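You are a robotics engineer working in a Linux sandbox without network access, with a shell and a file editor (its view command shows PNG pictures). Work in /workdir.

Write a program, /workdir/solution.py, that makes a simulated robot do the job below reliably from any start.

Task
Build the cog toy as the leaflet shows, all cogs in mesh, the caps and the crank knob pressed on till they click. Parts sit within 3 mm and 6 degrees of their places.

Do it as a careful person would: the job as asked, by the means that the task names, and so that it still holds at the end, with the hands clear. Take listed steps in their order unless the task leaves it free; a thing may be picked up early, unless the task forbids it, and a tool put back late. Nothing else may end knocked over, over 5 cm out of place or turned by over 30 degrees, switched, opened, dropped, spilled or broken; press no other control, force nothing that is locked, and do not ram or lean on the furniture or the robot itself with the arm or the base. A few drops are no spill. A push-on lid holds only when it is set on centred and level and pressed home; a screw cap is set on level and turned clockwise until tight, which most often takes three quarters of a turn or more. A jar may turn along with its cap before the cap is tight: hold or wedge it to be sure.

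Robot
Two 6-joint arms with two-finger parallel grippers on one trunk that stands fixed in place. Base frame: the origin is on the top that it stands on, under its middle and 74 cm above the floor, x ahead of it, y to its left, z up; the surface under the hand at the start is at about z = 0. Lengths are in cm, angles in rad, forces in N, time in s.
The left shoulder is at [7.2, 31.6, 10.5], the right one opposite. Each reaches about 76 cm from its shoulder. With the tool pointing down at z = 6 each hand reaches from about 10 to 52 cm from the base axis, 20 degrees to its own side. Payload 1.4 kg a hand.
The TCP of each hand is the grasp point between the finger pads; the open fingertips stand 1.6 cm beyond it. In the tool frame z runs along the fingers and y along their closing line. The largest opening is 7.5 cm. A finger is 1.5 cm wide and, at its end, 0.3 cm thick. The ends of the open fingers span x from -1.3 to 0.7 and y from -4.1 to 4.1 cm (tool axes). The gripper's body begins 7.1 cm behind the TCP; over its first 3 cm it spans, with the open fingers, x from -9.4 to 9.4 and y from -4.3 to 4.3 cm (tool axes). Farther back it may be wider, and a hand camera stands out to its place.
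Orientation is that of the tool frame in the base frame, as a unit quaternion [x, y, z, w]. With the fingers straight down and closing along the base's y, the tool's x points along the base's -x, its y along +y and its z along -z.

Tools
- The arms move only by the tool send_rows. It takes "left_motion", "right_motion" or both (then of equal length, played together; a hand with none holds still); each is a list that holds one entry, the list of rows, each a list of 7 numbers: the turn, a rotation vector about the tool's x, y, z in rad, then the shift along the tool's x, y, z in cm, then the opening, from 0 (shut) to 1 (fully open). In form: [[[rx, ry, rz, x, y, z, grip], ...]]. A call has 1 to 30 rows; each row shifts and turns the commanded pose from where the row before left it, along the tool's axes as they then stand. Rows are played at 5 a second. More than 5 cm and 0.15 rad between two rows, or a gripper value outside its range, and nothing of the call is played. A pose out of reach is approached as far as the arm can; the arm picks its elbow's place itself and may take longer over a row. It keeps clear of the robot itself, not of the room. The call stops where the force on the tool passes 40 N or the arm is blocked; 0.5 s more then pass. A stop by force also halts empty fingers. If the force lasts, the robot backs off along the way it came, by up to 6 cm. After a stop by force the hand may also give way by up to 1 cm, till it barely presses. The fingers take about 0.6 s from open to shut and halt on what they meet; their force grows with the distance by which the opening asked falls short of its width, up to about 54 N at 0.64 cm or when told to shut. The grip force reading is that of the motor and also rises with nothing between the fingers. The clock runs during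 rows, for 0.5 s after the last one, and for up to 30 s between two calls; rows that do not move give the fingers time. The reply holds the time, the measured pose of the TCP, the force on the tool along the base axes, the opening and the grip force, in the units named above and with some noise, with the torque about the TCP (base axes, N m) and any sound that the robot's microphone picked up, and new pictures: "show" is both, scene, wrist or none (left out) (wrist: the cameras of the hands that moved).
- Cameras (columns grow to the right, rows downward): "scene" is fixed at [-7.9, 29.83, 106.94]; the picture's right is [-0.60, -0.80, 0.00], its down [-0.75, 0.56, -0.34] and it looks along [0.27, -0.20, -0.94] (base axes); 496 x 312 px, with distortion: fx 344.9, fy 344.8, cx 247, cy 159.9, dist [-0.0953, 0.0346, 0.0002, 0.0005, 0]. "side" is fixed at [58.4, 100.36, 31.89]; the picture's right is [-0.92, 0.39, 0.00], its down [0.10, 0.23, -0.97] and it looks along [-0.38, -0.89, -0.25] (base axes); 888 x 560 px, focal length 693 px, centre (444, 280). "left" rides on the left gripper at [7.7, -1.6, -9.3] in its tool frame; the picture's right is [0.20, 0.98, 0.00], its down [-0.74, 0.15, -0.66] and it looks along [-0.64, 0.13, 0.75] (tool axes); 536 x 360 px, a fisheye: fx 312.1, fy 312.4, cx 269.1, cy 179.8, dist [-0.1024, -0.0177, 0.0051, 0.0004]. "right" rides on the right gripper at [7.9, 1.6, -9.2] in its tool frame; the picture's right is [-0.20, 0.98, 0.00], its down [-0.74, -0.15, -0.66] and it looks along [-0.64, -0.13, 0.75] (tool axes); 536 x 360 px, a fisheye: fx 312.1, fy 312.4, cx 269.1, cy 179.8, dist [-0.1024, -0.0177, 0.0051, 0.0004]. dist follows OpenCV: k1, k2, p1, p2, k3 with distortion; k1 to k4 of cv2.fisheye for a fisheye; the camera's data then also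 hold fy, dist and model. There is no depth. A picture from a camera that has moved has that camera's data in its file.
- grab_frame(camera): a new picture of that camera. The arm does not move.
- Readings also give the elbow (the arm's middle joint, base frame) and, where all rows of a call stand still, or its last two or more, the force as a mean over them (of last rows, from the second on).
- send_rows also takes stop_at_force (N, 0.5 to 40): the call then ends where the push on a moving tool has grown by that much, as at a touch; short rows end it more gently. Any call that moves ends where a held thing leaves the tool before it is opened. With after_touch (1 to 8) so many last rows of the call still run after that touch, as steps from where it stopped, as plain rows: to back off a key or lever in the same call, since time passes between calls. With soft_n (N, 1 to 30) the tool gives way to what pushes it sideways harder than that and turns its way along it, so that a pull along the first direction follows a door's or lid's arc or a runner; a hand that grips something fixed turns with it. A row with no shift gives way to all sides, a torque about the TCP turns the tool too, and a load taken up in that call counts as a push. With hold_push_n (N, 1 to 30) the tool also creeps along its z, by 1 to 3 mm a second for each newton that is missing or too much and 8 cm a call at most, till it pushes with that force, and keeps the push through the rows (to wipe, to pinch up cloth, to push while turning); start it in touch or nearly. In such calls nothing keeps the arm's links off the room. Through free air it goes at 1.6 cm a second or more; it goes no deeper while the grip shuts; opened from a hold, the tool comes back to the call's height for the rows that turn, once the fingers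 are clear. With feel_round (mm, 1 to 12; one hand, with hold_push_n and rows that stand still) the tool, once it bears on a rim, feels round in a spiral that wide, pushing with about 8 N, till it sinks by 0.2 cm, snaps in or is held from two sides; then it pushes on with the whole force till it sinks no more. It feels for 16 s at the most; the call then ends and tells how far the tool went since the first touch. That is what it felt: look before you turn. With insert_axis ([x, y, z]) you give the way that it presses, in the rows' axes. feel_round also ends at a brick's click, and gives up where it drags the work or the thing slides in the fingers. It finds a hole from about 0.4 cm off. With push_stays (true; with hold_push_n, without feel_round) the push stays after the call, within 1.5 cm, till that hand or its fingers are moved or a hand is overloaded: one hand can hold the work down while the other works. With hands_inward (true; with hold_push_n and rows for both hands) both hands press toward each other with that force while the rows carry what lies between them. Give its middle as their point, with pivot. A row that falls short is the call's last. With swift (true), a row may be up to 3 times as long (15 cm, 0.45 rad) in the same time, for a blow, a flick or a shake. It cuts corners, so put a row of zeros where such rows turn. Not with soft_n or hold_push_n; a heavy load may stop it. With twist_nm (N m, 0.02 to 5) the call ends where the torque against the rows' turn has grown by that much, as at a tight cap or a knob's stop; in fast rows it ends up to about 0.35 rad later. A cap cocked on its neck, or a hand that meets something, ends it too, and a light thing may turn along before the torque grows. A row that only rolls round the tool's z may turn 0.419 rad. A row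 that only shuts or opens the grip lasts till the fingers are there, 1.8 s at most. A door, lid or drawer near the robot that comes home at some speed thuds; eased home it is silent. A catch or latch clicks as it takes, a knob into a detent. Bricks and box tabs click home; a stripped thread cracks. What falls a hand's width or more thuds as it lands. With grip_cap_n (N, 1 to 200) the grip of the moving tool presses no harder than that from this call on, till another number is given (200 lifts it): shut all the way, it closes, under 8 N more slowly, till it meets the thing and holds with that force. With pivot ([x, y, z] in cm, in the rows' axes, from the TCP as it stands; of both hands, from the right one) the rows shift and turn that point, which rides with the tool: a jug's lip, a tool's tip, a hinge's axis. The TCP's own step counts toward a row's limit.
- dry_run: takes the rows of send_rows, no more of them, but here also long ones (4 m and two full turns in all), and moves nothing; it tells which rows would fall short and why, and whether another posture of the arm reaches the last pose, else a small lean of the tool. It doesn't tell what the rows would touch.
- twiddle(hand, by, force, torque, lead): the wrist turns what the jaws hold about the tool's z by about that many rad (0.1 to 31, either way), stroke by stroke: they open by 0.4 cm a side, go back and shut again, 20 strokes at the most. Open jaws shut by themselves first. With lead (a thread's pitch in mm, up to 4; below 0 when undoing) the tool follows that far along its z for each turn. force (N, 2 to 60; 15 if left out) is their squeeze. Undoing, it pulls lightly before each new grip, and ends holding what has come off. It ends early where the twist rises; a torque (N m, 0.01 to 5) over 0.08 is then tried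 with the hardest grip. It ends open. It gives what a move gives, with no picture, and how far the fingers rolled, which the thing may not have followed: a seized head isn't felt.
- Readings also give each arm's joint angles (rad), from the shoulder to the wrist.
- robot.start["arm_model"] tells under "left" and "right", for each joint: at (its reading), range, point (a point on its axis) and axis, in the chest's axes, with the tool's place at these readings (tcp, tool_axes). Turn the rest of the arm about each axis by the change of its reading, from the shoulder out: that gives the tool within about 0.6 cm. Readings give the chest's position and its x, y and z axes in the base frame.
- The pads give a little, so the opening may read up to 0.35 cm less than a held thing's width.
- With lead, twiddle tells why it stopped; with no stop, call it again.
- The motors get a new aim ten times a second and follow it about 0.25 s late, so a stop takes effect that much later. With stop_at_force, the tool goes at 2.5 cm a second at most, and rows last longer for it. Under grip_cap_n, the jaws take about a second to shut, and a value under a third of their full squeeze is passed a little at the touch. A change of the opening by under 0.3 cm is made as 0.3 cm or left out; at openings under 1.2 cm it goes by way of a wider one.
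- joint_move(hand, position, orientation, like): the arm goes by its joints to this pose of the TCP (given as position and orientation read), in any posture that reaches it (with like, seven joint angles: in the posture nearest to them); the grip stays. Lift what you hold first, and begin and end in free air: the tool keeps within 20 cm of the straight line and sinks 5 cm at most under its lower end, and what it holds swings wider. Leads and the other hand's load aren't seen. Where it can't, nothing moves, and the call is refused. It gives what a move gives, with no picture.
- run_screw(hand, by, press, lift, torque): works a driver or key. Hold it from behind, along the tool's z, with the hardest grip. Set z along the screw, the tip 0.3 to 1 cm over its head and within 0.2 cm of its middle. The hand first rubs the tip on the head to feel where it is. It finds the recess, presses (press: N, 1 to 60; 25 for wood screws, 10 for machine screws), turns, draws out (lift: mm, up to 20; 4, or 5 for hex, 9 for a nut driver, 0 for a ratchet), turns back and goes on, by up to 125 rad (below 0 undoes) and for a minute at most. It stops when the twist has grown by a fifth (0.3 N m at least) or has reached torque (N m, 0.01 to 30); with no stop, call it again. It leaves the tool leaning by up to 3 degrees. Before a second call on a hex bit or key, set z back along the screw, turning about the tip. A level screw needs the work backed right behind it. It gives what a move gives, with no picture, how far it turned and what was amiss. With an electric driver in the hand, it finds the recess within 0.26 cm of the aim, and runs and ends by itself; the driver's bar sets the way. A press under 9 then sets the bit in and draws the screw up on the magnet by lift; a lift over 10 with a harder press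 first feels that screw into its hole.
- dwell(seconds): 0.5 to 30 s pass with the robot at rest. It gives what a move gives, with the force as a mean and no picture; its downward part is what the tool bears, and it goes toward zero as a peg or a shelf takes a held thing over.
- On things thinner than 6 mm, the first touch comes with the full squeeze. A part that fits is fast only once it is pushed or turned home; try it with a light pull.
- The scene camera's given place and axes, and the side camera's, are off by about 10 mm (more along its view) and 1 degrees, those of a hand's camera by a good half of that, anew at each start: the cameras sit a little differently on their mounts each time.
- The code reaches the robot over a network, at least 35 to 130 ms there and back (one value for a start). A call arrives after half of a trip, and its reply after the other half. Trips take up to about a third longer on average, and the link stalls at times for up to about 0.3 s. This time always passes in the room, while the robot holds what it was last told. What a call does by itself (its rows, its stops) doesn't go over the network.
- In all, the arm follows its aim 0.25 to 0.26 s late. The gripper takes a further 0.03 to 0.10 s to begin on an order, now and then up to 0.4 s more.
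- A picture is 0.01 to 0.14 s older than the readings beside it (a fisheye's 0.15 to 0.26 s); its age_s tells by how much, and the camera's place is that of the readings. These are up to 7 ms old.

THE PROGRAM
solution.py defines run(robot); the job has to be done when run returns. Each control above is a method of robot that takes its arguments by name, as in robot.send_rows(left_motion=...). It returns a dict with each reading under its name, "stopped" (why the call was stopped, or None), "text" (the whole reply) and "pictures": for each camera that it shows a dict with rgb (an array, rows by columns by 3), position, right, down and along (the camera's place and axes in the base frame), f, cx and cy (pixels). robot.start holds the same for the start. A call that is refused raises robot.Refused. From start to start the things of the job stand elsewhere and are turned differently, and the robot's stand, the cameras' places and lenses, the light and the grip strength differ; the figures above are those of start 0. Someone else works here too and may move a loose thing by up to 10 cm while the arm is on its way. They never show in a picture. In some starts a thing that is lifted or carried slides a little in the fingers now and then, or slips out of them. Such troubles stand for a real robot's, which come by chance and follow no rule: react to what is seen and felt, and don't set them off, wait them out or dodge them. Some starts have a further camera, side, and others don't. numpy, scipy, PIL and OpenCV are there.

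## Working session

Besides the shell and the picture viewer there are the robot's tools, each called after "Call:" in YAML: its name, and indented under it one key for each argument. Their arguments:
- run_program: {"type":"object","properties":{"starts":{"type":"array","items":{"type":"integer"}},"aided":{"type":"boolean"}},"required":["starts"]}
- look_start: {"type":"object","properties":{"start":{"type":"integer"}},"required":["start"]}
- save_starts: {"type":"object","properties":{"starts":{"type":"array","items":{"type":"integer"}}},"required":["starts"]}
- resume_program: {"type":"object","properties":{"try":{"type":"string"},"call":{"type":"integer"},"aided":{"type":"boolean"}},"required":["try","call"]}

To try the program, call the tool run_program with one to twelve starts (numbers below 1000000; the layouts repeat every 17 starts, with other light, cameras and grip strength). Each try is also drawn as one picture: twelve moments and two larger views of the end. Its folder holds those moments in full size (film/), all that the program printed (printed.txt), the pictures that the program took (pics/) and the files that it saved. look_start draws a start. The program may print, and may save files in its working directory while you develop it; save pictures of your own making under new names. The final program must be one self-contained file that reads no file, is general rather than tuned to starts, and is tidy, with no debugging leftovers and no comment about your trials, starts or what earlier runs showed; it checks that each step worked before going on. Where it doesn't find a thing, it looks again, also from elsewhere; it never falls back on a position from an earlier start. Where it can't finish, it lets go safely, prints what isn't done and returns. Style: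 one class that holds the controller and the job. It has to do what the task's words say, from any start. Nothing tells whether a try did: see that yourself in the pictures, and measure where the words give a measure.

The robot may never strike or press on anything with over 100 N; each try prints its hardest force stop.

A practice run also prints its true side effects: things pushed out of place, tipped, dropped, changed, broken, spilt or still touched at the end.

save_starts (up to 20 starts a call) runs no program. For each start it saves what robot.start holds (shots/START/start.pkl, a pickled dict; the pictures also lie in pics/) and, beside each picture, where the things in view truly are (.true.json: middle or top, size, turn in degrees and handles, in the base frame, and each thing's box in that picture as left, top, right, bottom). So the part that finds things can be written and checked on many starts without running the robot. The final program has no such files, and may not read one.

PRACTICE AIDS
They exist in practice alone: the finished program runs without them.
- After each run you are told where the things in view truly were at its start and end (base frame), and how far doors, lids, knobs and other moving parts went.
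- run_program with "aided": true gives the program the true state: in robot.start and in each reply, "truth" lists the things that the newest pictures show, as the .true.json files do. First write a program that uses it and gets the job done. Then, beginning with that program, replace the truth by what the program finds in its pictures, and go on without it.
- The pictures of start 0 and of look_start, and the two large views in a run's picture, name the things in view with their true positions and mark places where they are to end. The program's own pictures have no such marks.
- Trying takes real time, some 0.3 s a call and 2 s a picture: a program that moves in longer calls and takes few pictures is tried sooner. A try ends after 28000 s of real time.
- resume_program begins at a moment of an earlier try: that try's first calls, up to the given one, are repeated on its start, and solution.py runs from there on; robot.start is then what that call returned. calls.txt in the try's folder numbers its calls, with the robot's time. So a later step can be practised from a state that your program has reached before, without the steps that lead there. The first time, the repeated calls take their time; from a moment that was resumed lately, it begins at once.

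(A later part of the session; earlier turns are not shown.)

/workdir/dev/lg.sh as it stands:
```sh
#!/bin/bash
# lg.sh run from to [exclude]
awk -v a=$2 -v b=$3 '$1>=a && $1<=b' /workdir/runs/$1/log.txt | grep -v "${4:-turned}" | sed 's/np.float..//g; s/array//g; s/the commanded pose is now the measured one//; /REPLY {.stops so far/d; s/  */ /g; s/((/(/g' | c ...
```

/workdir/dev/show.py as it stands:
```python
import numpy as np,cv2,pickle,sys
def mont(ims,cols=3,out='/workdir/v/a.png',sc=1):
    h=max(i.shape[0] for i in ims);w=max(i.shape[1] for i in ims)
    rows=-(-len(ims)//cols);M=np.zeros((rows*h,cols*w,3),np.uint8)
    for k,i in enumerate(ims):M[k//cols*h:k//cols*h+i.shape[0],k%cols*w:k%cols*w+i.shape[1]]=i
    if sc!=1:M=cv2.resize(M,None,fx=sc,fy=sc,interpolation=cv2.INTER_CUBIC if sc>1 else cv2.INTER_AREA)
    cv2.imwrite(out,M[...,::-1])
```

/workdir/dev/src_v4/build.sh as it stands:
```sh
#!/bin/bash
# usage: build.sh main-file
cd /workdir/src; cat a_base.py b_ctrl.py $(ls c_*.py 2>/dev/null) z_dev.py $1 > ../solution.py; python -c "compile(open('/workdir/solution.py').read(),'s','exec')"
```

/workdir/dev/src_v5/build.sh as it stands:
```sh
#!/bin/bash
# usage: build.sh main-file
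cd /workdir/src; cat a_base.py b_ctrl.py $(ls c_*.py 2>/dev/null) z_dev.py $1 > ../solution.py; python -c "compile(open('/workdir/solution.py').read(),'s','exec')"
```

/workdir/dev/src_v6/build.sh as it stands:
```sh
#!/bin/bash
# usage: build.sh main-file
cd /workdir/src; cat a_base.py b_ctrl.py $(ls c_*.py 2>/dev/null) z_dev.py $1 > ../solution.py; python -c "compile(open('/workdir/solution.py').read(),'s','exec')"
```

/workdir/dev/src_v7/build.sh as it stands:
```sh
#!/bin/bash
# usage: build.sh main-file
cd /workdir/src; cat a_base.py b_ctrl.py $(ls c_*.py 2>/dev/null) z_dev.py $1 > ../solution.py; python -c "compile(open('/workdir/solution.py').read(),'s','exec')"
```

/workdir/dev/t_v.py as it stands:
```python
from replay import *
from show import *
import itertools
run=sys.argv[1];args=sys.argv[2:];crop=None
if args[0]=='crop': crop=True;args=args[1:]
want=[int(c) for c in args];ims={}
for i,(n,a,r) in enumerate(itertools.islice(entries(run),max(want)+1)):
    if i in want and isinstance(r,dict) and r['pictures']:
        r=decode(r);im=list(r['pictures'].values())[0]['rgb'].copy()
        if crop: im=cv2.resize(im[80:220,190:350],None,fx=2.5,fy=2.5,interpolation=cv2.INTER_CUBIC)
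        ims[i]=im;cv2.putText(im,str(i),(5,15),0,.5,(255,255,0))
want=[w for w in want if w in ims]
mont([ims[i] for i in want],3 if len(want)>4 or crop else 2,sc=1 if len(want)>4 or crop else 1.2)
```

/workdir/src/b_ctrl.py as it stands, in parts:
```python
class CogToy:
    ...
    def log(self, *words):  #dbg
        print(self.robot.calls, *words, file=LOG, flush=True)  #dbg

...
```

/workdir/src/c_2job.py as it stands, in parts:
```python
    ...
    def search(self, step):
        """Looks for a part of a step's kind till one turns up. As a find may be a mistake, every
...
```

Call:
resume_program:
  try: "032_start7"
  call: 571
  aided: true

```text
start 7: the program ran to its end; ended at 1104 s after 70 calls; force stops 0; side effects: none; picture: runs/035_start7/film.png
truly, at the start (base frame, cm): cog board middle [26.2, -1.2, 3.7], turned -179.0 degrees; red cog middle [18.9, -23.7, 1.1], turned 62.0 degrees; tall spacer middle [15.1, 17.1, 1.2], turned -99.0 degrees; yellow cog middle [3.4, 14.7, 1.4], turned -151.0 degrees; short spacer middle [51.0, 22.3, 0.5], turned 55.0 degrees; green cog middle [59.9, -29.3, 1.1], turned 157.0 degrees; short spacer middle [36.4, 27.9, 0.5], turned -33.0 degrees; blue cog middle [31.7, 14.3, 1.1], turned 144.0 degrees; short spacer middle [44.0, -17.6, 0.5], turned 61.0 degrees; purple cog middle [24.5, -45.2, 1.1], turned 0.0 degrees; short spacer middle [29.3, -14.7, 0.5], turned -170.0 degrees; axle cap middle [44.7, -4.7, 0.8], turned 147.0 degrees; axle cap middle [41.8, 14.5, 0.8], turned 7.0 degrees; axle cap middle [46.0, 9.3, 0.8], turned -100.0 degrees; axle cap middle [49.0, -0.6, 0.8], turned -15.0 degrees; axle cap middle [34.1, -40.5, 0.8], turned -115.0 degrees
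truly, at the end (base frame, cm): cog board middle [26.2, -1.0, 3.7], turned -179.0 degrees; red cog middle [35.0, -1.5, 5.5], turned -61.0 degrees; tall spacer middle [35.1, -1.6, 3.2], turned -55.0 degrees; yellow cog middle [29.4, 0.8, 4.3], turned 171.0 degrees; green cog middle [25.6, -3.9, 4.0], turned -68.0 degrees; blue cog middle [21.0, -0.9, 4.0], turned 76.0 degrees; purple cog middle [16.3, -3.9, 4.0], turned 138.0 degrees; short spacer middle [25.7, -3.8, 2.5], turned -144.0 degrees; axle cap middle [21.0, -0.8, 5.9], turned -90.0 degrees; axle cap middle [35.0, -1.6, 7.4], turned 86.0 degrees; axle cap middle [29.5, 0.8, 6.4], turned -53.0 degrees; axle cap middle [16.4, -3.9, 5.9], turned -87.0 degrees; axle cap middle [25.7, -3.9, 5.9], turned -51.0 degrees; crank knob middle [36.3, -3.9, 7.6], turned -147.0 degrees
The cog toy is built.
13 the knob did not click; 37 the knob did not click
```

```bash
cd /workdir; dev/lg.sh 035_start7 0 80 "glide\|dry" 150 | grep -v "cog turned\|board 0" ; grep "red cog turned" runs/035_start7/log.txt; python dev/t_v.py 035_start7 $(grep " pin " runs/035_start7/log.txt | cut -d' ' -f1 | head -6)
```

```text
0 == knob 0 held ([ 38.6 , -11.2 , 2.75]), 'upright', (0.5)) right board open 1.7 lean -0.0 tilts 9 10
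1 travel right [34.31 -4. 12.25] way 1 rows 3 0.74 0.53
3 held 0.89 0 29 [-0.02 -0.05 0.03 -0.01 -0.01 -0. ]
13 TROUBLE the knob did not click
17 travel right [31.08 -3.03 19.08] way 1 rows 2 2.66 1.2
18 pin [-0.4 -0.24 0. ] 109.63288039077355
19 travel right [36.72 -5.54 14.22] way 1 rows 13 3.82 1.2
20 pin [-0.76 -0.44 0. ] 109.41581971898174
21 travel right [31.08 -3.03 19.08] way 1 rows 13 4.28 1.2
22 pin [-1.21 -0.89 0. ] 109.43209423256401
23 travel right [36.72 -5.54 14.22] way 1 rows 13 3.84 1.2
24 pin [-1.53 -0.89 0. ] 109.39839635726939
24 == knob 0 held ([36.09, -4.05, 10.85]), 'upright', (1.0)) right board open 1.7 lean -0.02 tilts 30 10
25 travel right [35.16 -3.78 12.28] way 1 rows 9 1.53 1.2
27 held 0.89 0 29 [-0.05 -0.08 -0.05 0. 0. -0. ]
32 REPLY {'the right tool went since the first touch': [-0.07, 0.09, -0.02]} opening 1.66
32 felt [0.04 0.22 0.32]
37 TROUBLE the knob did not click
41 travel right [31.1 -3.01 19.08] way 1 rows 5 1.22 0.64
42 pin [-0.54 -0.54 0. ] 115.36863546879958
43 travel right [36.73 -5.53 14.22] way 1 rows 13 3.86 1.2
44 pin [-1.08 -0.65 0. ] 115.26074980548198
45 travel right [31.1 -3.01 19.08] way 1 rows 13 4.45 1.2
46 pin [-1.45 -1.09 0. ] 114.99350031051475
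47 travel right [36.73 -5.53 14.22] way 1 rows 13 3.86 1.2
48 pin [-1.7 -1.09 0. ] 115.11420706118142
48 == knob 0 held ([36.09, -4.09, 10.7 ]), 'upright', (1.5)) right board open 1.7 lean -0.01 tilts 30 10
49 travel right [35.4 -3.48 12.22] way 1 rows 17 1.53 1.2
51 held 0.8 0 30 [ 0.06 0.06 -0.06 0.01 0.01 0. ]
56 REPLY {'the right tool went since the first touch': [-0.07, 0.1, -0.03]} opening 1.66
56 felt [0.04 0.15 0.4 ]
58 held 0.8 0 28 [ 0.07 -0.02 -0.19 0.01 0.02 0. ]
63 REPLY {'the right tool went since the first touch': [-0.13, 0.06, -0.03]} opening 1.66
63 felt [ 0.22 0.09 -0.2 ]
64 REPLY {'heard': 'snap'} opening 1.66
69 travel right [ 18.01 -42.01 14. ] way 1 rows 16 1.26 0.84
3     red cog turned -7.8 0.8 194
18     red cog turned 4.0 0.8 218
20     red cog turned -0.2 0.87 200
22     red cog turned 0.0 0.87 210
24     red cog turned -0.0 0.87 198
27     red cog turned -0.1 0.77 178
42     red cog turned 6.1 0.85 214
44     red cog turned -0.1 0.89 196
46     red cog turned -0.3 0.85 214
48     red cog turned 0.1 0.91 195
51     red cog turned -0.0 0.83 191
58     red cog turned 0.4 0.84 177
```

View /workdir/v/a.png

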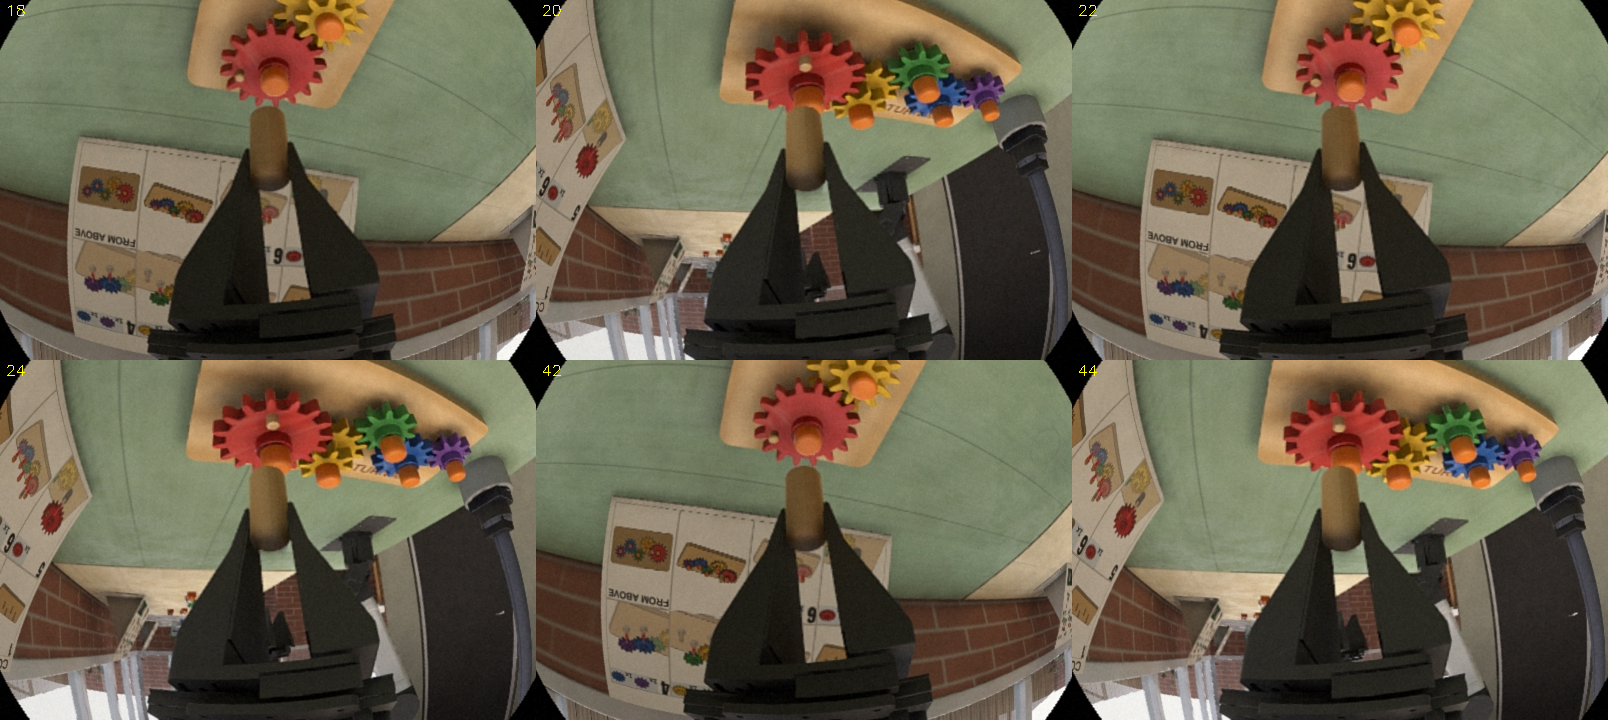

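```bash
cd /workdir/runs; python - <<'E'
import glob,re,collections
tot=collections.Counter()
for d in sorted(glob.glob('02[678]_*')+glob.glob('030_*')):
    L=open(d+'/log.txt').read().split('\n')
    segs=[];cur=None
    for l in L:
        if ' == ' in l:
            cur=[l];segs.append(cur)
        elif cur is not None: cur.append(l)
    for s in segs:
        m=re.search(r'== (.*?) \d held .* board open',s[0])
        if not m: continue
        kind=m.group(1)
        att=sum(bool(re.match(r'\d+\s+held',l)) for l in s);felt=sum(' felt ' in l for l in s)
        press=sum('glide [ 0.   0.  -2.2]' in l for l in s)
        tot[kind,att,felt,press if kind in('knob','cap') else 0]+=1
        if kind=='knob' and att>1: print(d,s[0][:30],att,felt,press)
for k in sorted(tot): print(k,tot[k])
E
```

```text
026_start41 376 == knob 0 held (array([ 20 2 1 1
027_start49 440 == knob 0 held (array([ 34 2 1 1
030_start2001 353 == knob 0 held (array([22. 2 1 1
030_start2009 343 == knob 0 held (array([16. 2 1 1
('blue cog', 1, 0, 0) 41
('cap', 0, 0, 0) 5
('cap', 1, 0, 0) 2
('cap', 1, 0, 1) 195
('cap', 1, 1, 0) 7
('cap', 1, 1, 1) 2
('green cog', 0, 0, 0) 1
('green cog', 1, 0, 0) 41
('knob', 1, 0, 1) 35
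('knob', 1, 1, 1) 2
('knob', 2, 1, 1) 4
('purple cog', 1, 0, 0) 39
('purple cog', 1, 1, 0) 2
('red cog', 0, 0, 0) 1
('red cog', 1, 0, 0) 41
('short spacer', 0, 0, 0) 1
('short spacer', 1, 0, 0) 159
('short spacer', 1, 1, 0) 8
('short spacer', 2, 1, 0) 2
('tall spacer', 1, 0, 0) 40
('tall spacer', 1, 1, 0) 1
('yellow cog', 0, 0, 0) 1
('yellow cog', 1, 0, 0) 41
```

```bash
cd /workdir; src/build.sh m_stress4.py; cp -r src dev/src_v8
```

```text
(no output)
```

Call:
run_program:
  starts: [1,3,6,9,11,15]
  aided: true

```text
start 1: the program ran to its end; ended at 1823 s after 1005 calls; force stops 0; side effects: none; picture: runs/036_start1/film.png
truly, at the start (base frame, cm): cog board middle [26.5, -12.8, 3.7], turned -92.0 degrees; red cog middle [22.0, -36.6, 1.1], turned 11.0 degrees; tall spacer middle [9.5, 10.4, 1.2], turned -100.0 degrees; yellow cog middle [11.3, -3.6, 1.4], turned -73.0 degrees; short spacer middle [28.8, 13.9, 0.5], turned -50.0 degrees; green cog middle [32.9, -37.4, 1.1], turned -152.0 degrees; short spacer middle [42.7, -0.3, 0.5], turned -28.0 degrees; blue cog middle [33.8, 29.2, 1.1], turned 119.0 degrees; short spacer middle [41.0, -33.6, 0.5], turned 111.0 degrees; purple cog middle [53.6, -48.8, 1.1], turned -124.0 degrees; short spacer middle [49.1, -16.0, 0.5], turned 61.0 degrees; axle cap middle [48.2, 8.2, 0.8], turned -8.0 degrees; axle cap middle [42.9, 11.3, 0.8], turned 0.0 degrees; axle cap middle [47.1, 29.4, 0.8], turned -46.0 degrees; axle cap middle [32.1, -47.1, 0.8], turned 165.0 degrees; axle cap middle [54.9, -39.6, 0.8], turned 4.0 degrees
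truly, at the end (base frame, cm): cog board middle [26.5, -11.7, 3.7], turned -92.0 degrees; red cog middle [27.5, -2.9, 5.5], turned 108.0 degrees; tall spacer middle [27.5, -3.0, 3.2], turned -176.0 degrees; yellow cog middle [24.8, -8.4, 4.3], turned 44.0 degrees; short spacer middle [28.8, -21.8, 2.5], turned -155.0 degrees; green cog middle [29.4, -12.5, 4.0], turned -113.0 degrees; short spacer middle [26.0, -16.9, 2.5], turned -149.0 degrees; blue cog middle [26.0, -16.8, 4.0], turned 142.0 degrees; short spacer middle [24.7, -8.4, 2.5], turned 157.0 degrees; purple cog middle [28.8, -21.8, 4.0], turned -140.0 degrees; short spacer middle [29.4, -12.5, 2.5], turned -30.0 degrees; axle cap middle [28.8, -21.7, 5.9], turned -68.0 degrees; axle cap middle [29.3, -12.4, 5.9], turned -88.0 degrees; axle cap middle [24.8, -8.4, 6.4], turned 149.0 degrees; axle cap middle [27.5, -3.0, 7.4], turned -72.0 degrees; axle cap middle [26.0, -16.9, 5.9], turned -144.0 degrees
Stopped because the fingers missed the knob. Not put on: knob at axle 1.
injected [15, 15, 15]
509 the knob is stuck; 518 the fingers missed the knob; 527 the fingers missed the knob; 931 the fingers missed the knob

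start 3: the program ran to its end; ended at 887 s after 566 calls; force stops 0; side effects: none; picture: runs/036_start3/film.png
truly, at the start (base frame, cm): cog board middle [28.8, 19.7, 3.7], turned -88.0 degrees; red cog middle [18.7, -3.3, 1.1], turned -100.0 degrees; tall spacer middle [19.6, 48.5, 1.2], turned 132.0 degrees; yellow cog middle [44.8, 30.1, 1.4], turned 127.0 degrees; short spacer middle [36.7, 58.8, 0.5], turned 144.0 degrees; green cog middle [12.6, -16.7, 1.1], turned 49.0 degrees; short spacer middle [37.5, 52.6, 0.5], turned 180.0 degrees; blue cog middle [8.0, 44.8, 1.1], turned -14.0 degrees; short spacer middle [39.4, -0.2, 0.5], turned 115.0 degrees; purple cog middle [51.3, -11.3, 1.1], turned -170.0 degrees; short spacer middle [12.8, 18.2, 0.5], turned -161.0 degrees; axle cap middle [44.9, 40.5, 0.8], turned 120.0 degrees; axle cap middle [8.8, 55.1, 0.8], turned -174.0 degrees; axle cap middle [25.8, 52.1, 0.8], turned 178.0 degrees; axle cap middle [29.4, -7.7, 0.8], turned -26.0 degrees; axle cap middle [40.9, 9.8, 0.8], turned 137.0 degrees
truly, at the end (base frame, cm): cog board middle [28.9, 19.5, 3.7], turned -89.0 degrees; red cog middle [29.4, 28.4, 5.5], turned -34.0 degrees; tall spacer middle [29.5, 28.4, 3.2], turned 87.0 degrees; yellow cog middle [27.0, 22.7, 4.3], turned 155.0 degrees; short spacer middle [28.6, 14.4, 2.5], turned 7.0 degrees; green cog middle [31.8, 18.9, 4.0], turned 66.0 degrees; short spacer middle [27.1, 22.8, 2.5], turned 106.0 degrees; blue cog middle [28.7, 14.4, 4.0], turned -148.0 degrees; short spacer middle [31.7, 9.7, 2.5], turned 130.0 degrees; purple cog middle [31.7, 9.7, 4.0], turned -2.0 degrees; axle cap middle [31.8, 19.0, 5.9], turned 17.0 degrees; axle cap middle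 [29.5, 28.4, 7.4], turned 110.0 degrees; axle cap middle [27.0, 22.8, 6.4], turned 116.0 degrees; axle cap middle [31.7, 9.7, 5.9], turned -101.0 degrees; axle cap middle [28.6, 14.3, 5.9], turned 72.0 degrees; crank knob middle [31.7, 26.9, 7.6], turned -4.0 degrees
The cog toy is built.
injected [15, 15, 15]

start 6: the program ran to its end; ended at 717 s after 468 calls; force stops 0; side effects: none; picture: runs/036_start6/film.png
truly, at the start (base frame, cm): cog board middle [37.0, -15.9, 3.7], turned -45.0 degrees; red cog middle [66.0, -43.9, 1.1], turned 162.0 degrees; tall spacer middle [44.6, -1.2, 1.2], turned -92.0 degrees; yellow cog middle [12.4, -6.3, 1.4], turned 157.0 degrees; short spacer middle [7.6, 7.2, 0.5], turned 19.0 degrees; green cog middle [55.4, -50.9, 1.1], turned 169.0 degrees; short spacer middle [21.8, 6.6, 0.5], turned -47.0 degrees; blue cog middle [15.2, 23.6, 1.1], turned -148.0 degrees; short spacer middle [42.7, -49.0, 0.5], turned 161.0 degrees; purple cog middle [40.9, -38.9, 1.1], turned 60.0 degrees; short spacer middle [58.6, -31.1, 0.5], turned -82.0 degrees; axle cap middle [37.6, 5.1, 0.8], turned -7.0 degrees; axle cap middle [37.0, 15.2, 0.8], turned -63.0 degrees; axle cap middle [28.5, 12.0, 0.8], turned -48.0 degrees; axle cap middle [67.5, -24.6, 0.8], turned -83.0 degrees; axle cap middle [52.4, -26.0, 0.8], turned 124.0 degrees
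truly, at the end (base frame, cm): cog board middle [37.0, -15.9, 3.7], turned -45.0 degrees; red cog middle [31.4, -9.1, 5.5], turned -139.0 degrees; tall spacer middle [31.3, -9.1, 3.2], turned 163.0 degrees; yellow cog middle [33.4, -14.8, 4.3], turned -179.0 degrees; short spacer middle [40.4, -19.8, 2.5], turned 34.0 degrees; green cog middle [39.5, -14.3, 4.0], turned -6.0 degrees; short spacer middle [33.4, -14.8, 2.5], turned -92.0 degrees; blue cog middle [40.5, -19.8, 4.0], turned -125.0 degrees; short spacer middle [39.4, -14.3, 2.5], turned -155.0 degrees; purple cog middle [45.9, -21.0, 4.0], turned 177.0 degrees; short spacer middle [45.9, -21.0, 2.5], turned -98.0 degrees; axle cap middle [31.3, -9.1, 7.4], turned -114.0 degrees; axle cap middle [40.5, -19.8, 5.9], turned -79.0 degrees; axle cap middle [33.4, -14.8, 6.4], turned 176.0 degrees; axle cap middle [45.9, -21.0, 5.9], turned 6.0 degrees; axle cap middle [39.5, -14.3, 5.9], turned 154.0 degrees
The cog toy is built.
injected []

start 9: the program ran to its end; ended at 963 s after 596 calls; force stops 0; side effects: none; picture: runs/036_start9/film.png
truly, at the start (base frame, cm): cog board middle [27.5, -3.9, 3.7], turned -87.0 degrees; red cog middle [32.7, -39.2, 1.1], turned 104.0 degrees; tall spacer middle [16.7, 33.6, 1.2], turned -10.0 degrees; yellow cog middle [37.9, 39.1, 1.4], turned 72.0 degrees; short spacer middle [4.5, 13.2, 0.5], turned -36.0 degrees; green cog middle [9.9, -13.4, 1.1], turned -93.0 degrees; short spacer middle [16.6, 23.3, 0.5], turned 51.0 degrees; blue cog middle [52.0, 31.0, 1.1], turned 118.0 degrees; short spacer middle [41.8, 4.5, 0.5], turned 29.0 degrees; purple cog middle [36.4, -24.4, 1.1], turned -158.0 degrees; short spacer middle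 [21.3, -42.8, 0.5], turned -12.0 degrees; axle cap middle [27.3, 16.6, 0.8], turned 179.0 degrees; axle cap middle [34.9, 14.6, 0.8], turned -74.0 degrees; axle cap middle [42.9, -6.9, 0.8], turned -154.0 degrees; axle cap middle [41.0, -15.9, 0.8], turned 56.0 degrees; axle cap middle [11.7, -21.1, 0.8], turned 131.0 degrees
truly, at the end (base frame, cm): cog board middle [27.5, -3.9, 3.7], turned -87.0 degrees; red cog middle [27.9, 5.0, 5.5], turned -164.0 degrees; tall spacer middle [27.9, 4.9, 3.2], turned 95.0 degrees; yellow cog middle [25.5, -0.6, 4.3], turned 6.0 degrees; short spacer middle [27.4, -9.1, 2.5], turned -49.0 degrees; green cog middle [30.4, -4.3, 4.0], turned -75.0 degrees; short spacer middle [30.5, -13.7, 2.5], turned 126.0 degrees; blue cog middle [27.4, -9.1, 4.0], turned 63.0 degrees; short spacer middle [30.4, -4.4, 2.5], turned 0.0 degrees; purple cog middle [30.5, -13.7, 4.0], turned -143.0 degrees; short spacer middle [25.6, -0.7, 2.5], turned 107.0 degrees; axle cap middle [27.4, -9.1, 5.9], turned 150.0 degrees; axle cap middle [27.9, 5.0, 7.4], turned -13.0 degrees; axle cap middle [30.4, -4.4, 5.9], turned 148.0 degrees; axle cap middle [25.6, -0.7, 6.4], turned 132.0 degrees; axle cap middle [30.6, -13.7, 5.9], turned 149.0 degrees
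The cog toy is built.
injected [15, 15, 15]
548 the fingers missed the knob

start 11: the program ran to its end; ended at 714 s after 1225 calls; force stops 0; side effects: none; picture: runs/036_start11/film.png
truly, at the start (base frame, cm): cog board middle [27.3, -11.8, 3.7], turned -93.0 degrees; red cog middle [38.1, -36.4, 1.1], turned 75.0 degrees; tall spacer middle [45.1, -17.7, 1.2], turned -79.0 degrees; yellow cog middle [31.1, 14.2, 1.4], turned 177.0 degrees; short spacer middle [50.8, 4.2, 0.5], turned 148.0 degrees; green cog middle [17.6, -44.8, 1.1], turned -165.0 degrees; short spacer middle [24.7, 31.4, 0.5], turned 125.0 degrees; blue cog middle [15.2, 21.1, 1.1], turned -103.0 degrees; short spacer middle [39.7, -51.1, 0.5], turned -178.0 degrees; purple cog middle [54.2, -38.5, 1.1], turned -47.0 degrees; short spacer middle [47.1, -50.6, 0.5], turned 37.0 degrees; axle cap middle [45.9, -6.0, 0.8], turned -36.0 degrees; axle cap middle [40.0, -12.2, 0.8], turned -12.0 degrees; axle cap middle [48.8, 14.0, 0.8], turned 37.0 degrees; axle cap middle [14.8, -29.7, 0.8], turned 72.0 degrees; axle cap middle [24.9, -44.2, 0.8], turned -57.0 degrees
truly, at the end (base frame, cm): cog board middle [22.1, -6.1, 3.7], turned -95.0 degrees; red cog middle [23.8, 2.6, 5.5], turned -91.0 degrees; tall spacer middle [23.8, 2.6, 3.2], turned 35.0 degrees; yellow cog middle [20.7, -2.7, 4.3], turned -158.0 degrees; short spacer middle [23.9, -16.2, 2.5], turned -128.0 degrees; green cog middle [24.9, -6.9, 4.0], turned -50.0 degrees; short spacer middle [21.4, -11.2, 2.5], turned 150.0 degrees; blue cog middle [21.3, -11.3, 4.0], turned 89.0 degrees; short spacer middle [20.7, -2.6, 2.5], turned -80.0 degrees; purple cog middle [23.8, -16.3, 4.0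], turned 133.0 degrees; short spacer middle [24.9, -7.0, 2.5], turned 27.0 degrees; axle cap middle [24.9, -7.0, 5.9], turned -101.0 degrees; axle cap middle [23.7, 2.6, 7.4], turned 57.0 degrees; axle cap middle [21.3, -11.2, 5.9], turned -14.0 degrees; axle cap middle [13.6, -28.0, 1.0], turned 40.0 degrees; axle cap middle [20.7, -2.6, 6.4], turned 57.0 degrees
Stopped because there is no clear way. Not put on: cap at axle 5, knob at axle 1.
injected []

start 15: the program ran to its end; ended at 1017 s after 638 calls; force stops 0; side effects: none; picture: runs/036_start15/film.png
truly, at the start (base frame, cm): cog board middle [29.9, -13.1, 3.7], turned -90.0 degrees; red cog middle [24.6, -53.1, 1.1], turned 3.0 degrees; tall spacer middle [42.6, -3.1, 1.2], turned 119.0 degrees; yellow cog middle [36.2, 12.6, 1.4], turned 12.0 degrees; short spacer middle [37.2, 4.9, 0.5], turned 76.0 degrees; green cog middle [18.9, -36.5, 1.1], turned -176.0 degrees; short spacer middle [12.0, 17.6, 0.5], turned -137.0 degrees; blue cog middle [35.5, 34.5, 1.1], turned -99.0 degrees; short spacer middle [15.7, -12.2, 0.5], turned -33.0 degrees; purple cog middle [37.5, -40.7, 1.1], turned 178.0 degrees; short spacer middle [24.2, -30.5, 0.5], turned -10.0 degrees; axle cap middle [49.8, 20.0, 0.8], turned -54.0 degrees; axle cap middle [19.6, 22.3, 0.8], turned 169.0 degrees; axle cap middle [24.0, 10.8, 0.8], turned -152.0 degrees; axle cap middle [48.4, -30.2, 0.8], turned -175.0 degrees; axle cap middle [47.2, -26.0, 0.8], turned 98.0 degrees
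truly, at the end (base frame, cm): cog board middle [27.1, -12.3, 3.7], turned -88.0 degrees; red cog middle [27.6, -3.5, 5.5], turned 8.0 degrees; tall spacer middle [27.7, -3.5, 3.2], turned 135.0 degrees; yellow cog middle [25.2, -9.1, 4.3], turned -14.0 degrees; green cog middle [30.0, -12.9, 4.0], turned -89.0 degrees; short spacer middle [29.9, -22.2, 2.5], turned -164.0 degrees; blue cog middle [26.9, -17.5, 4.0], turned 132.0 degrees; purple cog middle [30.0, -22.1, 4.0], turned -157.0 degrees; short spacer middle [25.2, -9.1, 2.5], turned 82.0 degrees; axle cap middle [30.0, -22.2, 5.9], turned 159.0 degrees; axle cap middle [26.9, -17.5, 5.9], turned 35.0 degrees; axle cap middle [27.6, -3.5, 7.4], turned 89.0 degrees; axle cap middle [30.0, -12.9, 5.9], turned -83.0 degrees; axle cap middle [25.2, -9.1, 6.4], turned 69.0 degrees; crank knob middle [30.3, -3.2, 7.6], turned 43.0 degrees; orange two-by-three brick middle [32.9, 82.2, 1.2], turned -89.0 degrees
The cog toy is built.
injected [15, 15, 15]
```

```bash
cd /workdir; grep -n "==\|TROUBLE\|board 0\.[0-5]\|REPLY" runs/036_start11/log.txt | sed 's/np.float..//g; s/array//g; s/  */ /g' | cut -d: -f2- | cut -c1-170 | awk '{k=$2 $3 $4 $5 $6; if (k==p) n++; else n=0; p=k; print}' | head -120 | tail -85
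```

```text
370 == cap 4 held (([ 13.42, -29.73, 3.3 ]), 'upright', (1.5)) right board open 2.0 lean -0.0 tilts 19 18
372 REPLY {'stopped': 'stopped in row 3 (right hand): the held thing left the tool; the commanded pose is now the measured one'} opening 0.0
374 TROUBLE the cap slipped out of the fingers
374 == search cap
383 == cap 4 free (([ 12.82, -28.63, 0.98]), 'lying', (57.5)) right [ 19.12 -41.15 1.04] open 3.7 lean 0.0 tilts 18 18
400 TROUBLE there is no clear way
400 == cap 4 free (([ 12.82, -28.63, 0.98]), 'lying', (59.6)) right [ 19.12 -41.15 1.04] open 3.7 lean -0.26 tilts 23 23
415 TROUBLE there is no clear way
415 == cap 4 free (([ 12.82, -28.63, 0.98]), 'lying', (62.8)) right [ 19.12 -41.15 1.04] open 3.7 lean 0.0 tilts 18 18
430 TROUBLE there is no clear way
430 == cap 4 free (([ 12.82, -28.63, 0.98]), 'lying', (64.9)) right [ 19.12 -41.15 1.04] open 3.7 lean -0.26 tilts 23 23
445 TROUBLE there is no clear way
445 == cap 4 free (([ 12.82, -28.63, 0.98]), 'lying', (68.1)) right [ 19.12 -41.15 1.04] open 3.7 lean 0.0 tilts 18 18
460 TROUBLE there is no clear way
460 == cap 4 free (([ 12.82, -28.63, 0.98]), 'lying', (70.2)) right [ 19.12 -41.15 1.04] open 3.7 lean -0.26 tilts 23 23
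475 TROUBLE there is no clear way
475 == cap 4 free (([ 12.82, -28.63, 0.98]), 'lying', (73.5)) right [ 19.12 -41.15 1.04] open 3.7 lean 0.0 tilts 18 18
490 TROUBLE there is no clear way
490 == cap 4 free (([ 12.82, -28.63, 0.98]), 'lying', (75.5)) right [ 19.12 -41.15 1.04] open 3.7 lean -0.26 tilts 23 23
505 TROUBLE there is no clear way
505 == cap 4 free (([ 12.82, -28.63, 0.98]), 'lying', (78.8)) right [ 19.12 -41.15 1.04] open 3.7 lean 0.0 tilts 18 18
520 TROUBLE there is no clear way
520 == cap 4 free (([ 12.82, -28.63, 0.98]), 'lying', (80.8)) right [ 19.12 -41.15 1.04] open 3.7 lean -0.26 tilts 23 23
535 TROUBLE there is no clear way
535 == cap 4 free (([ 12.82, -28.63, 0.98]), 'lying', (84.1)) right [ 19.12 -41.15 1.04] open 3.7 lean 0.0 tilts 18 18
550 TROUBLE there is no clear way
550 == cap 4 free (([ 12.82, -28.63, 0.98]), 'lying', (86.2)) right [ 19.12 -41.15 1.04] open 3.7 lean -0.26 tilts 23 23
565 TROUBLE there is no clear way
565 == cap 4 free (([ 12.82, -28.63, 0.98]), 'lying', (89.4)) right [ 19.12 -41.15 1.04] open 3.7 lean 0.0 tilts 18 18
580 TROUBLE there is no clear way
580 == cap 4 free (([ 12.82, -28.63, 0.98]), 'lying', (91.5)) right [ 19.12 -41.15 1.04] open 3.7 lean -0.26 tilts 23 23
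595 TROUBLE there is no clear way
595 == cap 4 free (([ 12.82, -28.63, 0.98]), 'lying', (94.7)) right [ 19.12 -41.15 1.04] open 3.7 lean 0.0 tilts 18 18
610 TROUBLE there is no clear way
610 == cap 4 free (([ 12.82, -28.63, 0.98]), 'lying', (96.8)) right [ 19.12 -41.15 1.04] open 3.7 lean -0.26 tilts 23 23
625 TROUBLE there is no clear way
625 == cap 4 free (([ 12.82, -28.63, 0.98]), 'lying', (100.0)) right [ 19.12 -41.15 1.04] open 3.7 lean 0.0 tilts 18 18
640 TROUBLE there is no clear way
640 == cap 4 free (([ 12.82, -28.63, 0.98]), 'lying', (102.1)) right [ 19.12 -41.15 1.04] open 3.7 lean -0.26 tilts 23 23
655 TROUBLE there is no clear way
655 == cap 4 free (([ 12.82, -28.63, 0.98]), 'lying', (105.4)) right [ 19.12 -41.15 1.04] open 3.7 lean 0.0 tilts 18 18
670 TROUBLE there is no clear way
670 == cap 4 free (([ 12.82, -28.63, 0.98]), 'lying', (107.4)) right [ 19.12 -41.15 1.04] open 3.7 lean -0.26 tilts 23 23
685 TROUBLE there is no clear way
685 == cap 4 free (([ 12.82, -28.63, 0.98]), 'lying', (110.7)) right [ 19.12 -41.15 1.04] open 3.7 lean 0.0 tilts 18 18
700 TROUBLE there is no clear way
700 == cap 4 free (([ 12.82, -28.63, 0.98]), 'lying', (112.7)) right [ 19.12 -41.15 1.04] open 3.7 lean -0.26 tilts 23 23
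715 TROUBLE there is no clear way
715 == cap 4 free (([ 12.82, -28.63, 0.98]), 'lying', (116.0)) right [ 19.12 -41.15 1.04] open 3.7 lean 0.0 tilts 18 18
730 TROUBLE there is no clear way
730 == cap 4 free (([ 12.82, -28.63, 0.98]), 'lying', (118.0)) right [ 19.12 -41.15 1.04] open 3.7 lean -0.26 tilts 23 23
745 TROUBLE there is no clear way
745 == cap 4 free (([ 12.82, -28.63, 0.98]), 'lying', (121.3)) right [ 19.12 -41.15 1.04] open 3.7 lean 0.0 tilts 18 18
760 TROUBLE there is no clear way
760 == cap 4 free (([ 12.82, -28.63, 0.98]), 'lying', (123.4)) right [ 19.12 -41.15 1.04] open 3.7 lean -0.26 tilts 23 23
775 TROUBLE there is no clear way
775 == cap 4 free (([ 12.82, -28.63, 0.98]), 'lying', (126.6)) right [ 19.12 -41.15 1.04] open 3.7 lean 0.0 tilts 18 18
790 TROUBLE there is no clear way
790 == cap 4 free (([ 12.82, -28.63, 0.98]), 'lying', (128.7)) right [ 19.12 -41.15 1.04] open 3.7 lean -0.26 tilts 23 23
805 TROUBLE there is no clear way
805 == cap 4 free (([ 12.82, -28.63, 0.98]), 'lying', (132.0)) right [ 19.12 -41.15 1.04] open 3.7 lean 0.0 tilts 18 18
820 TROUBLE there is no clear way
820 == cap 4 free (([ 12.82, -28.63, 0.98]), 'lying', (134.0)) right [ 19.12 -41.15 1.04] open 3.7 lean -0.26 tilts 23 23
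835 TROUBLE there is no clear way
835 == cap 4 free (([ 12.82, -28.63, 0.98]), 'lying', (137.3)) right [ 19.12 -41.15 1.04] open 3.7 lean 0.0 tilts 18 18
850 TROUBLE there is no clear way
850 == cap 4 free (([ 12.82, -28.63, 0.98]), 'lying', (139.3)) right [ 19.12 -41.15 1.04] open 3.7 lean -0.26 tilts 23 23
865 TROUBLE there is no clear way
865 == cap 4 free (([ 12.82, -28.63, 0.98]), 'lying', (142.6)) right [ 19.12 -41.15 1.04] open 3.7 lean 0.0 tilts 18 18
880 TROUBLE there is no clear way
880 == cap 4 free (([ 12.82, -28.63, 0.98]), 'lying', (144.6)) right [ 19.12 -41.15 1.04] open 3.7 lean -0.26 tilts 23 23
895 TROUBLE there is no clear way
895 == cap 4 free (([ 12.82, -28.63, 0.98]), 'lying', (147.9)) right [ 19.12 -41.15 1.04] open 3.7 lean 0.0 tilts 18 18
910 TROUBLE there is no clear way
910 == cap 4 free (([ 12.82, -28.63, 0.98]), 'lying', (149.9)) right [ 19.12 -41.15 1.04] open 3.7 lean -0.26 tilts 23 23
925 TROUBLE there is no clear way
925 == cap 4 free (([ 12.82, -28.63, 0.98]), 'lying', (153.2)) right [ 19.12 -41.15 1.04] open 3.7 lean 0.0 tilts 18 18
940 TROUBLE there is no clear way
940 == cap 4 free (([ 12.82, -28.63, 0.98]), 'lying', (155.2)) right [ 19.12 -41.15 1.04] open 3.7 lean -0.26 tilts 23 23
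955 TROUBLE there is no clear way
955 == cap 4 free (([ 12.82, -28.63, 0.98]), 'lying', (158.5)) right [ 19.12 -41.15 1.04] open 3.7 lean 0.0 tilts 18 18
970 TROUBLE there is no clear way
970 == cap 4 free (([ 12.82, -28.63, 0.98]), 'lying', (160.5)) right [ 19.12 -41.15 1.04] open 3.7 lean -0.26 tilts 23 23
985 TROUBLE there is no clear way
985 == cap 4 free (([ 12.82, -28.63, 0.98]), 'lying', (163.9)) right [ 19.12 -41.15 1.04] open 3.7 lean 0.0 tilts 18 18
```

View /workdir/runs/036_start11/film.png

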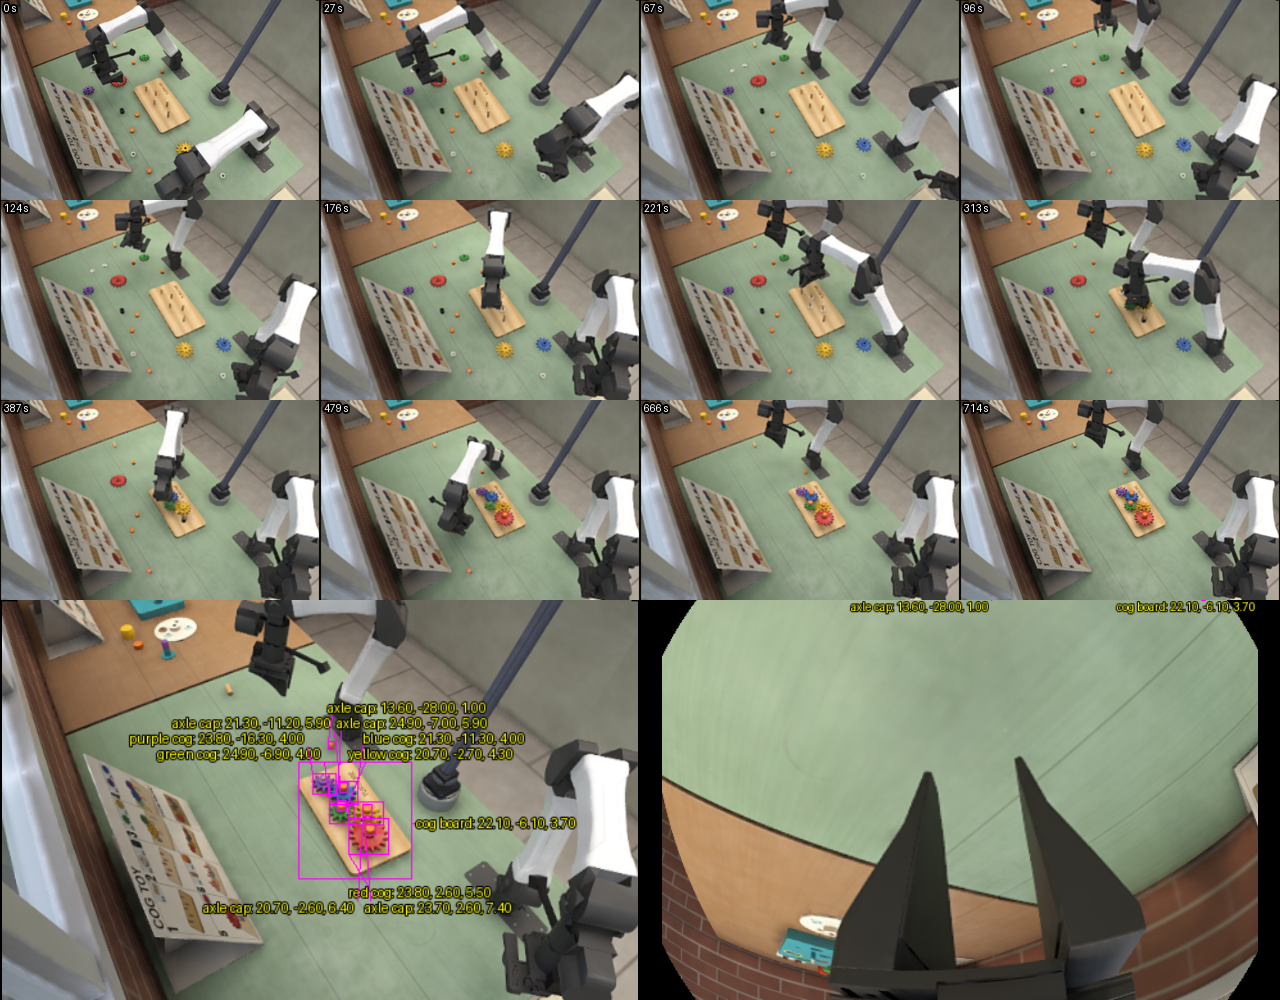

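```bash
cd /workdir; dev/lg.sh 036_start11 360 415 "turned" 260 | cut -c1-260 | head -60; sed -n 1,30p dev/t_plan.py
```

```text
360 dry 11 right hand would fall short: row 10, 11 (row 10: the arm would meet the robot's body; short by 2.0 cm and 0.122 rad; another posture of the arm reaches the last pose)
361 dry 13 right hand would fall short: row 12 (row 12: the arm would meet the robot's body; short by 1.9 cm and 0.105 rad; another posture of the arm reaches the last pose)
362 dry 13 right hand would fall short: row 12 (row 12: the arm would meet the robot's body; short by 1.9 cm and 0.105 rad; another posture of the arm reaches the last pose)
363 dry 8 right hand would fall short: row 7 (row 7: the arm would meet the robot's body; short by 0.6 cm and 0.017 rad; another posture of the arm reaches the last pose)
364 dry 14 right hand would fall short: row 13 (row 13: the arm would meet the robot's body; short by 2.0 cm and 0.122 rad; another posture of the arm reaches the last pose)
364 travel right [ 13.82 -30.18 5.61] way 5 rows False -0.4 1.2
364 TROUBLE there is no clear way
364 == cap 4 free ([ 13.6 , -29.81, 0. ]), 'upright', (7.8)) right board open 3.7 lean 0.0 tilts 18 18
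365 travel right [ 13.91 -30.12 5.61] way 1 rows 5 1.9 1.2
366 hover (1.0), 38, ([-0.12, -0.07, 0.01, -0. , -0. , -0. ]), ([0.01, 0.02, 0.09])) [ 0. -1.22]
367 glide [-0.1 0.1 -2.72] miss [ 0.08 0.06 -0.03] [ 0.12 -0.1 -0.01] F [-0.3, -0.1, 0.4]
368 glide [-0.08 -0.06 -0.77] miss [-0.01 0.1 0.04] [ 0.22 -0.13 -0.12] F [-0.1, -0.3, 0.4]
369 gripped 1.97
370 glide [0. 0. 3.5] miss [-0.11 0.11 -0.21] [-0.02 0.3 -0.31] F [0.2, 0.0, -0.2]
370 == cap 4 held ([ 13.42, -29.73, 3.3 ]), 'upright', (1.5)) right board open 2.0 lean -0.0 tilts 19 18
371 travel right [ 22.67 -16.08 9.81] way 1 rows 20 1.36 1.12
372 REPLY {'stopped': 'stopped in row 3 (right hand): the held thing left the tool; '} opening 0.0
374 TROUBLE the cap slipped out of the fingers
374 == search cap
375 travel right [ 18.02 -42.05 14. ] way 1 rows 5 2.76 1.2
378 travel left [ 14.59 -18.82 9.67] way 1 rows 27 2.57 1.2
380 travel left [ 14.59 -18.82 9.67] way 1 rows 1 5.94 1.2
382 travel left [ 14.59 -18.82 9.67] way 1 rows 1 5.94 1.2
383 seat [0.88 0.88 0.88] [0. 0. 0.]
383 new cap [ 12.46 -28.05 0.97] lying
383 seen [ 12.46 -28.05 0.97] lying False 1.0 0.98
383 seen [ 12.35 -28.1 0.96] lying False 1.0 0.98
383 seen [ 12.35 -28.05 0.98] lying False 1.0 0.98
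383 == cap 4 free ([ 12.82, -28.63, 0.98]), 'lying', (57.5)) right [ 19.12 -41.15 1.04] open 3.7 lean 0.0 tilts 18 18
384 travel left [18.02 41.99 14. ] way 1 rows 28 2.63 1.2
386 dry 6 right hand would fall short: row 5 (row 5: the arm would meet the robot's body; short by 0.9 cm and 0.035 rad; another posture of the arm reaches the last pose)
387 dry 7 right hand would fall short: row 6 (row 6: the arm would meet the robot's body; short by 0.9 cm and 0.035 rad; another posture of the arm reaches the last pose)
388 dry 8 right hand would fall short: row 7 (row 7: the arm would meet the robot's body; short by 2.5 cm and 0.052 rad; another posture of the arm reaches the last pose)
389 dry 9 right hand would fall short: row 8 (row 8: the arm would meet the robot's body; short by 2.6 cm and 0.052 rad; another posture of the arm reaches the last pose)
390 dry 13 right hand would fall short: row 12 (row 12: the arm would meet the robot's body; short by 2.6 cm and 0.052 rad; another posture of the arm reaches the last pose)
391 dry 13 right hand would fall short: row 12 (row 12: the arm would meet the robot's body; short by 2.6 cm and 0.052 rad; another posture of the arm reaches the last pose)
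392 dry 9 right hand would fall short: row 8 (row 8: the arm would meet the robot's body; short by 1.0 cm and 0.017 rad; another posture of the arm reaches the last pose)
393 dry 13 right hand would fall short: row 12 (row 12: the arm would meet the robot's body; short by 2.4 cm and 0.052 rad; another posture of the arm reaches the last pose)
394 dry 8 right hand would fall short: row 7 (row 7: the arm would meet the robot's body; short by 0.9 cm and 0.035 rad; another posture of the arm reaches the last pose)
395 dry 12 right hand would fall short: row 10, 11 (row 10: the arm would meet the robot's body; short by 1.2 cm and 0.07 rad; another posture of the arm reaches the last pose)
396 dry 13 right hand would fall short: row 11, 12 (row 11: the arm would meet the robot's body; short by 1.2 cm and 0.07 rad; another posture of the arm reaches the last pose)
397 dry 17 right hand would fall short: row 15, 16 (row 15: the arm would meet the robot's body; short by 1.0 cm and 0.052 rad; another posture of the arm reaches the last pose)
398 dry 17 right hand would fall short: row 15, 16 (row 15: the arm would meet the robot's body; short by 1.0 cm and 0.052 rad; another posture of the arm reaches the last pose)
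399 dry 9 right hand would fall short: row 8 (row 8: the arm would meet the robot's body; short by 1.0 cm and 0.017 rad; another posture of the arm reaches the last pose)
400 dry 18 right hand would fall short: row 16, 17 (row 16: the arm would meet the robot's body; short by 1.3 cm and 0.087 rad; another posture of the arm reaches the last pose)
400 travel right [ 12.71 -28.29 5.27] way 5 rows False -0.4 1.2
400 TROUBLE there is no clear way
400 == cap 4 free ([ 12.82, -28.63, 0.98]), 'lying', (59.6)) right [ 19.12 -41.15 1.04] open 3.7 lean -0.26 tilts 23 23
415 travel right [ 12.83 -28.21 5.53] way 5 rows False -0.4 1.2
415 TROUBLE there is no clear way
415 == cap 4 free ([ 12.82, -28.63, 0.98]), 'lying', (62.8)) right [ 19.12 -41.15 1.04] open 3.7 lean 0.0 tilts 18 18
from replay import *
import time
import replay
_src=replay.source
replay.source=lambda:_src().replace('def inverse(foot, tool):','def inverse(foot, tool, most=.97):').replace('np.abs(cosine) < .97','np.abs(cosine) < most')
load(globals())
def things(start):
    T={}
    for s in (start,start+17):
        for f in glob.glob(f'/workdir/shots/{s}/pics/*.true.json'):
            for t in json.load(open(f))['things']: T[t['name'],round(t['centre'][0]),round(t['centre'][1])]=t
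        if s==start and len(T)>=18:break
    return list(T.values())
class Fake(CogToy):
    rows=0;moves=0
    def play_rows(s,hand,readings=(),still=0,**o):
        readings=np.reshape(readings,(-1,4,4));s.rows+=len(readings)+still+2.5;s.robot.calls+=1
        if len(readings):
            q=inverse(hand.foot,readings,.999);assert np.isfinite(q).all() and s.leeway(hand,q).min()>-.01,('limit',q)
            hand.reading=readings[-1];hand.angles=q[-1]
        hand.opening=hand.grip*7.5 or s.width
        if hand.held: hand.held.pose=s.tool(hand)@hand.held.in_hand
        s.reply={hand.name+"_force":0,"time":s.rows/5}
    def look(s,hand):return Record(hand=hand)
    def measure_loose(s,v,part):s.moves+=1;return True
    def pick(s,part,plan):s.width=plan.width;CogToy.pick(s,part,plan)
    def measure_held(s,v,p):pass
    def register(s,*a):pass
    def locate_board(s,v):return s.board.pose
    def sits(s,v,p):return True
```

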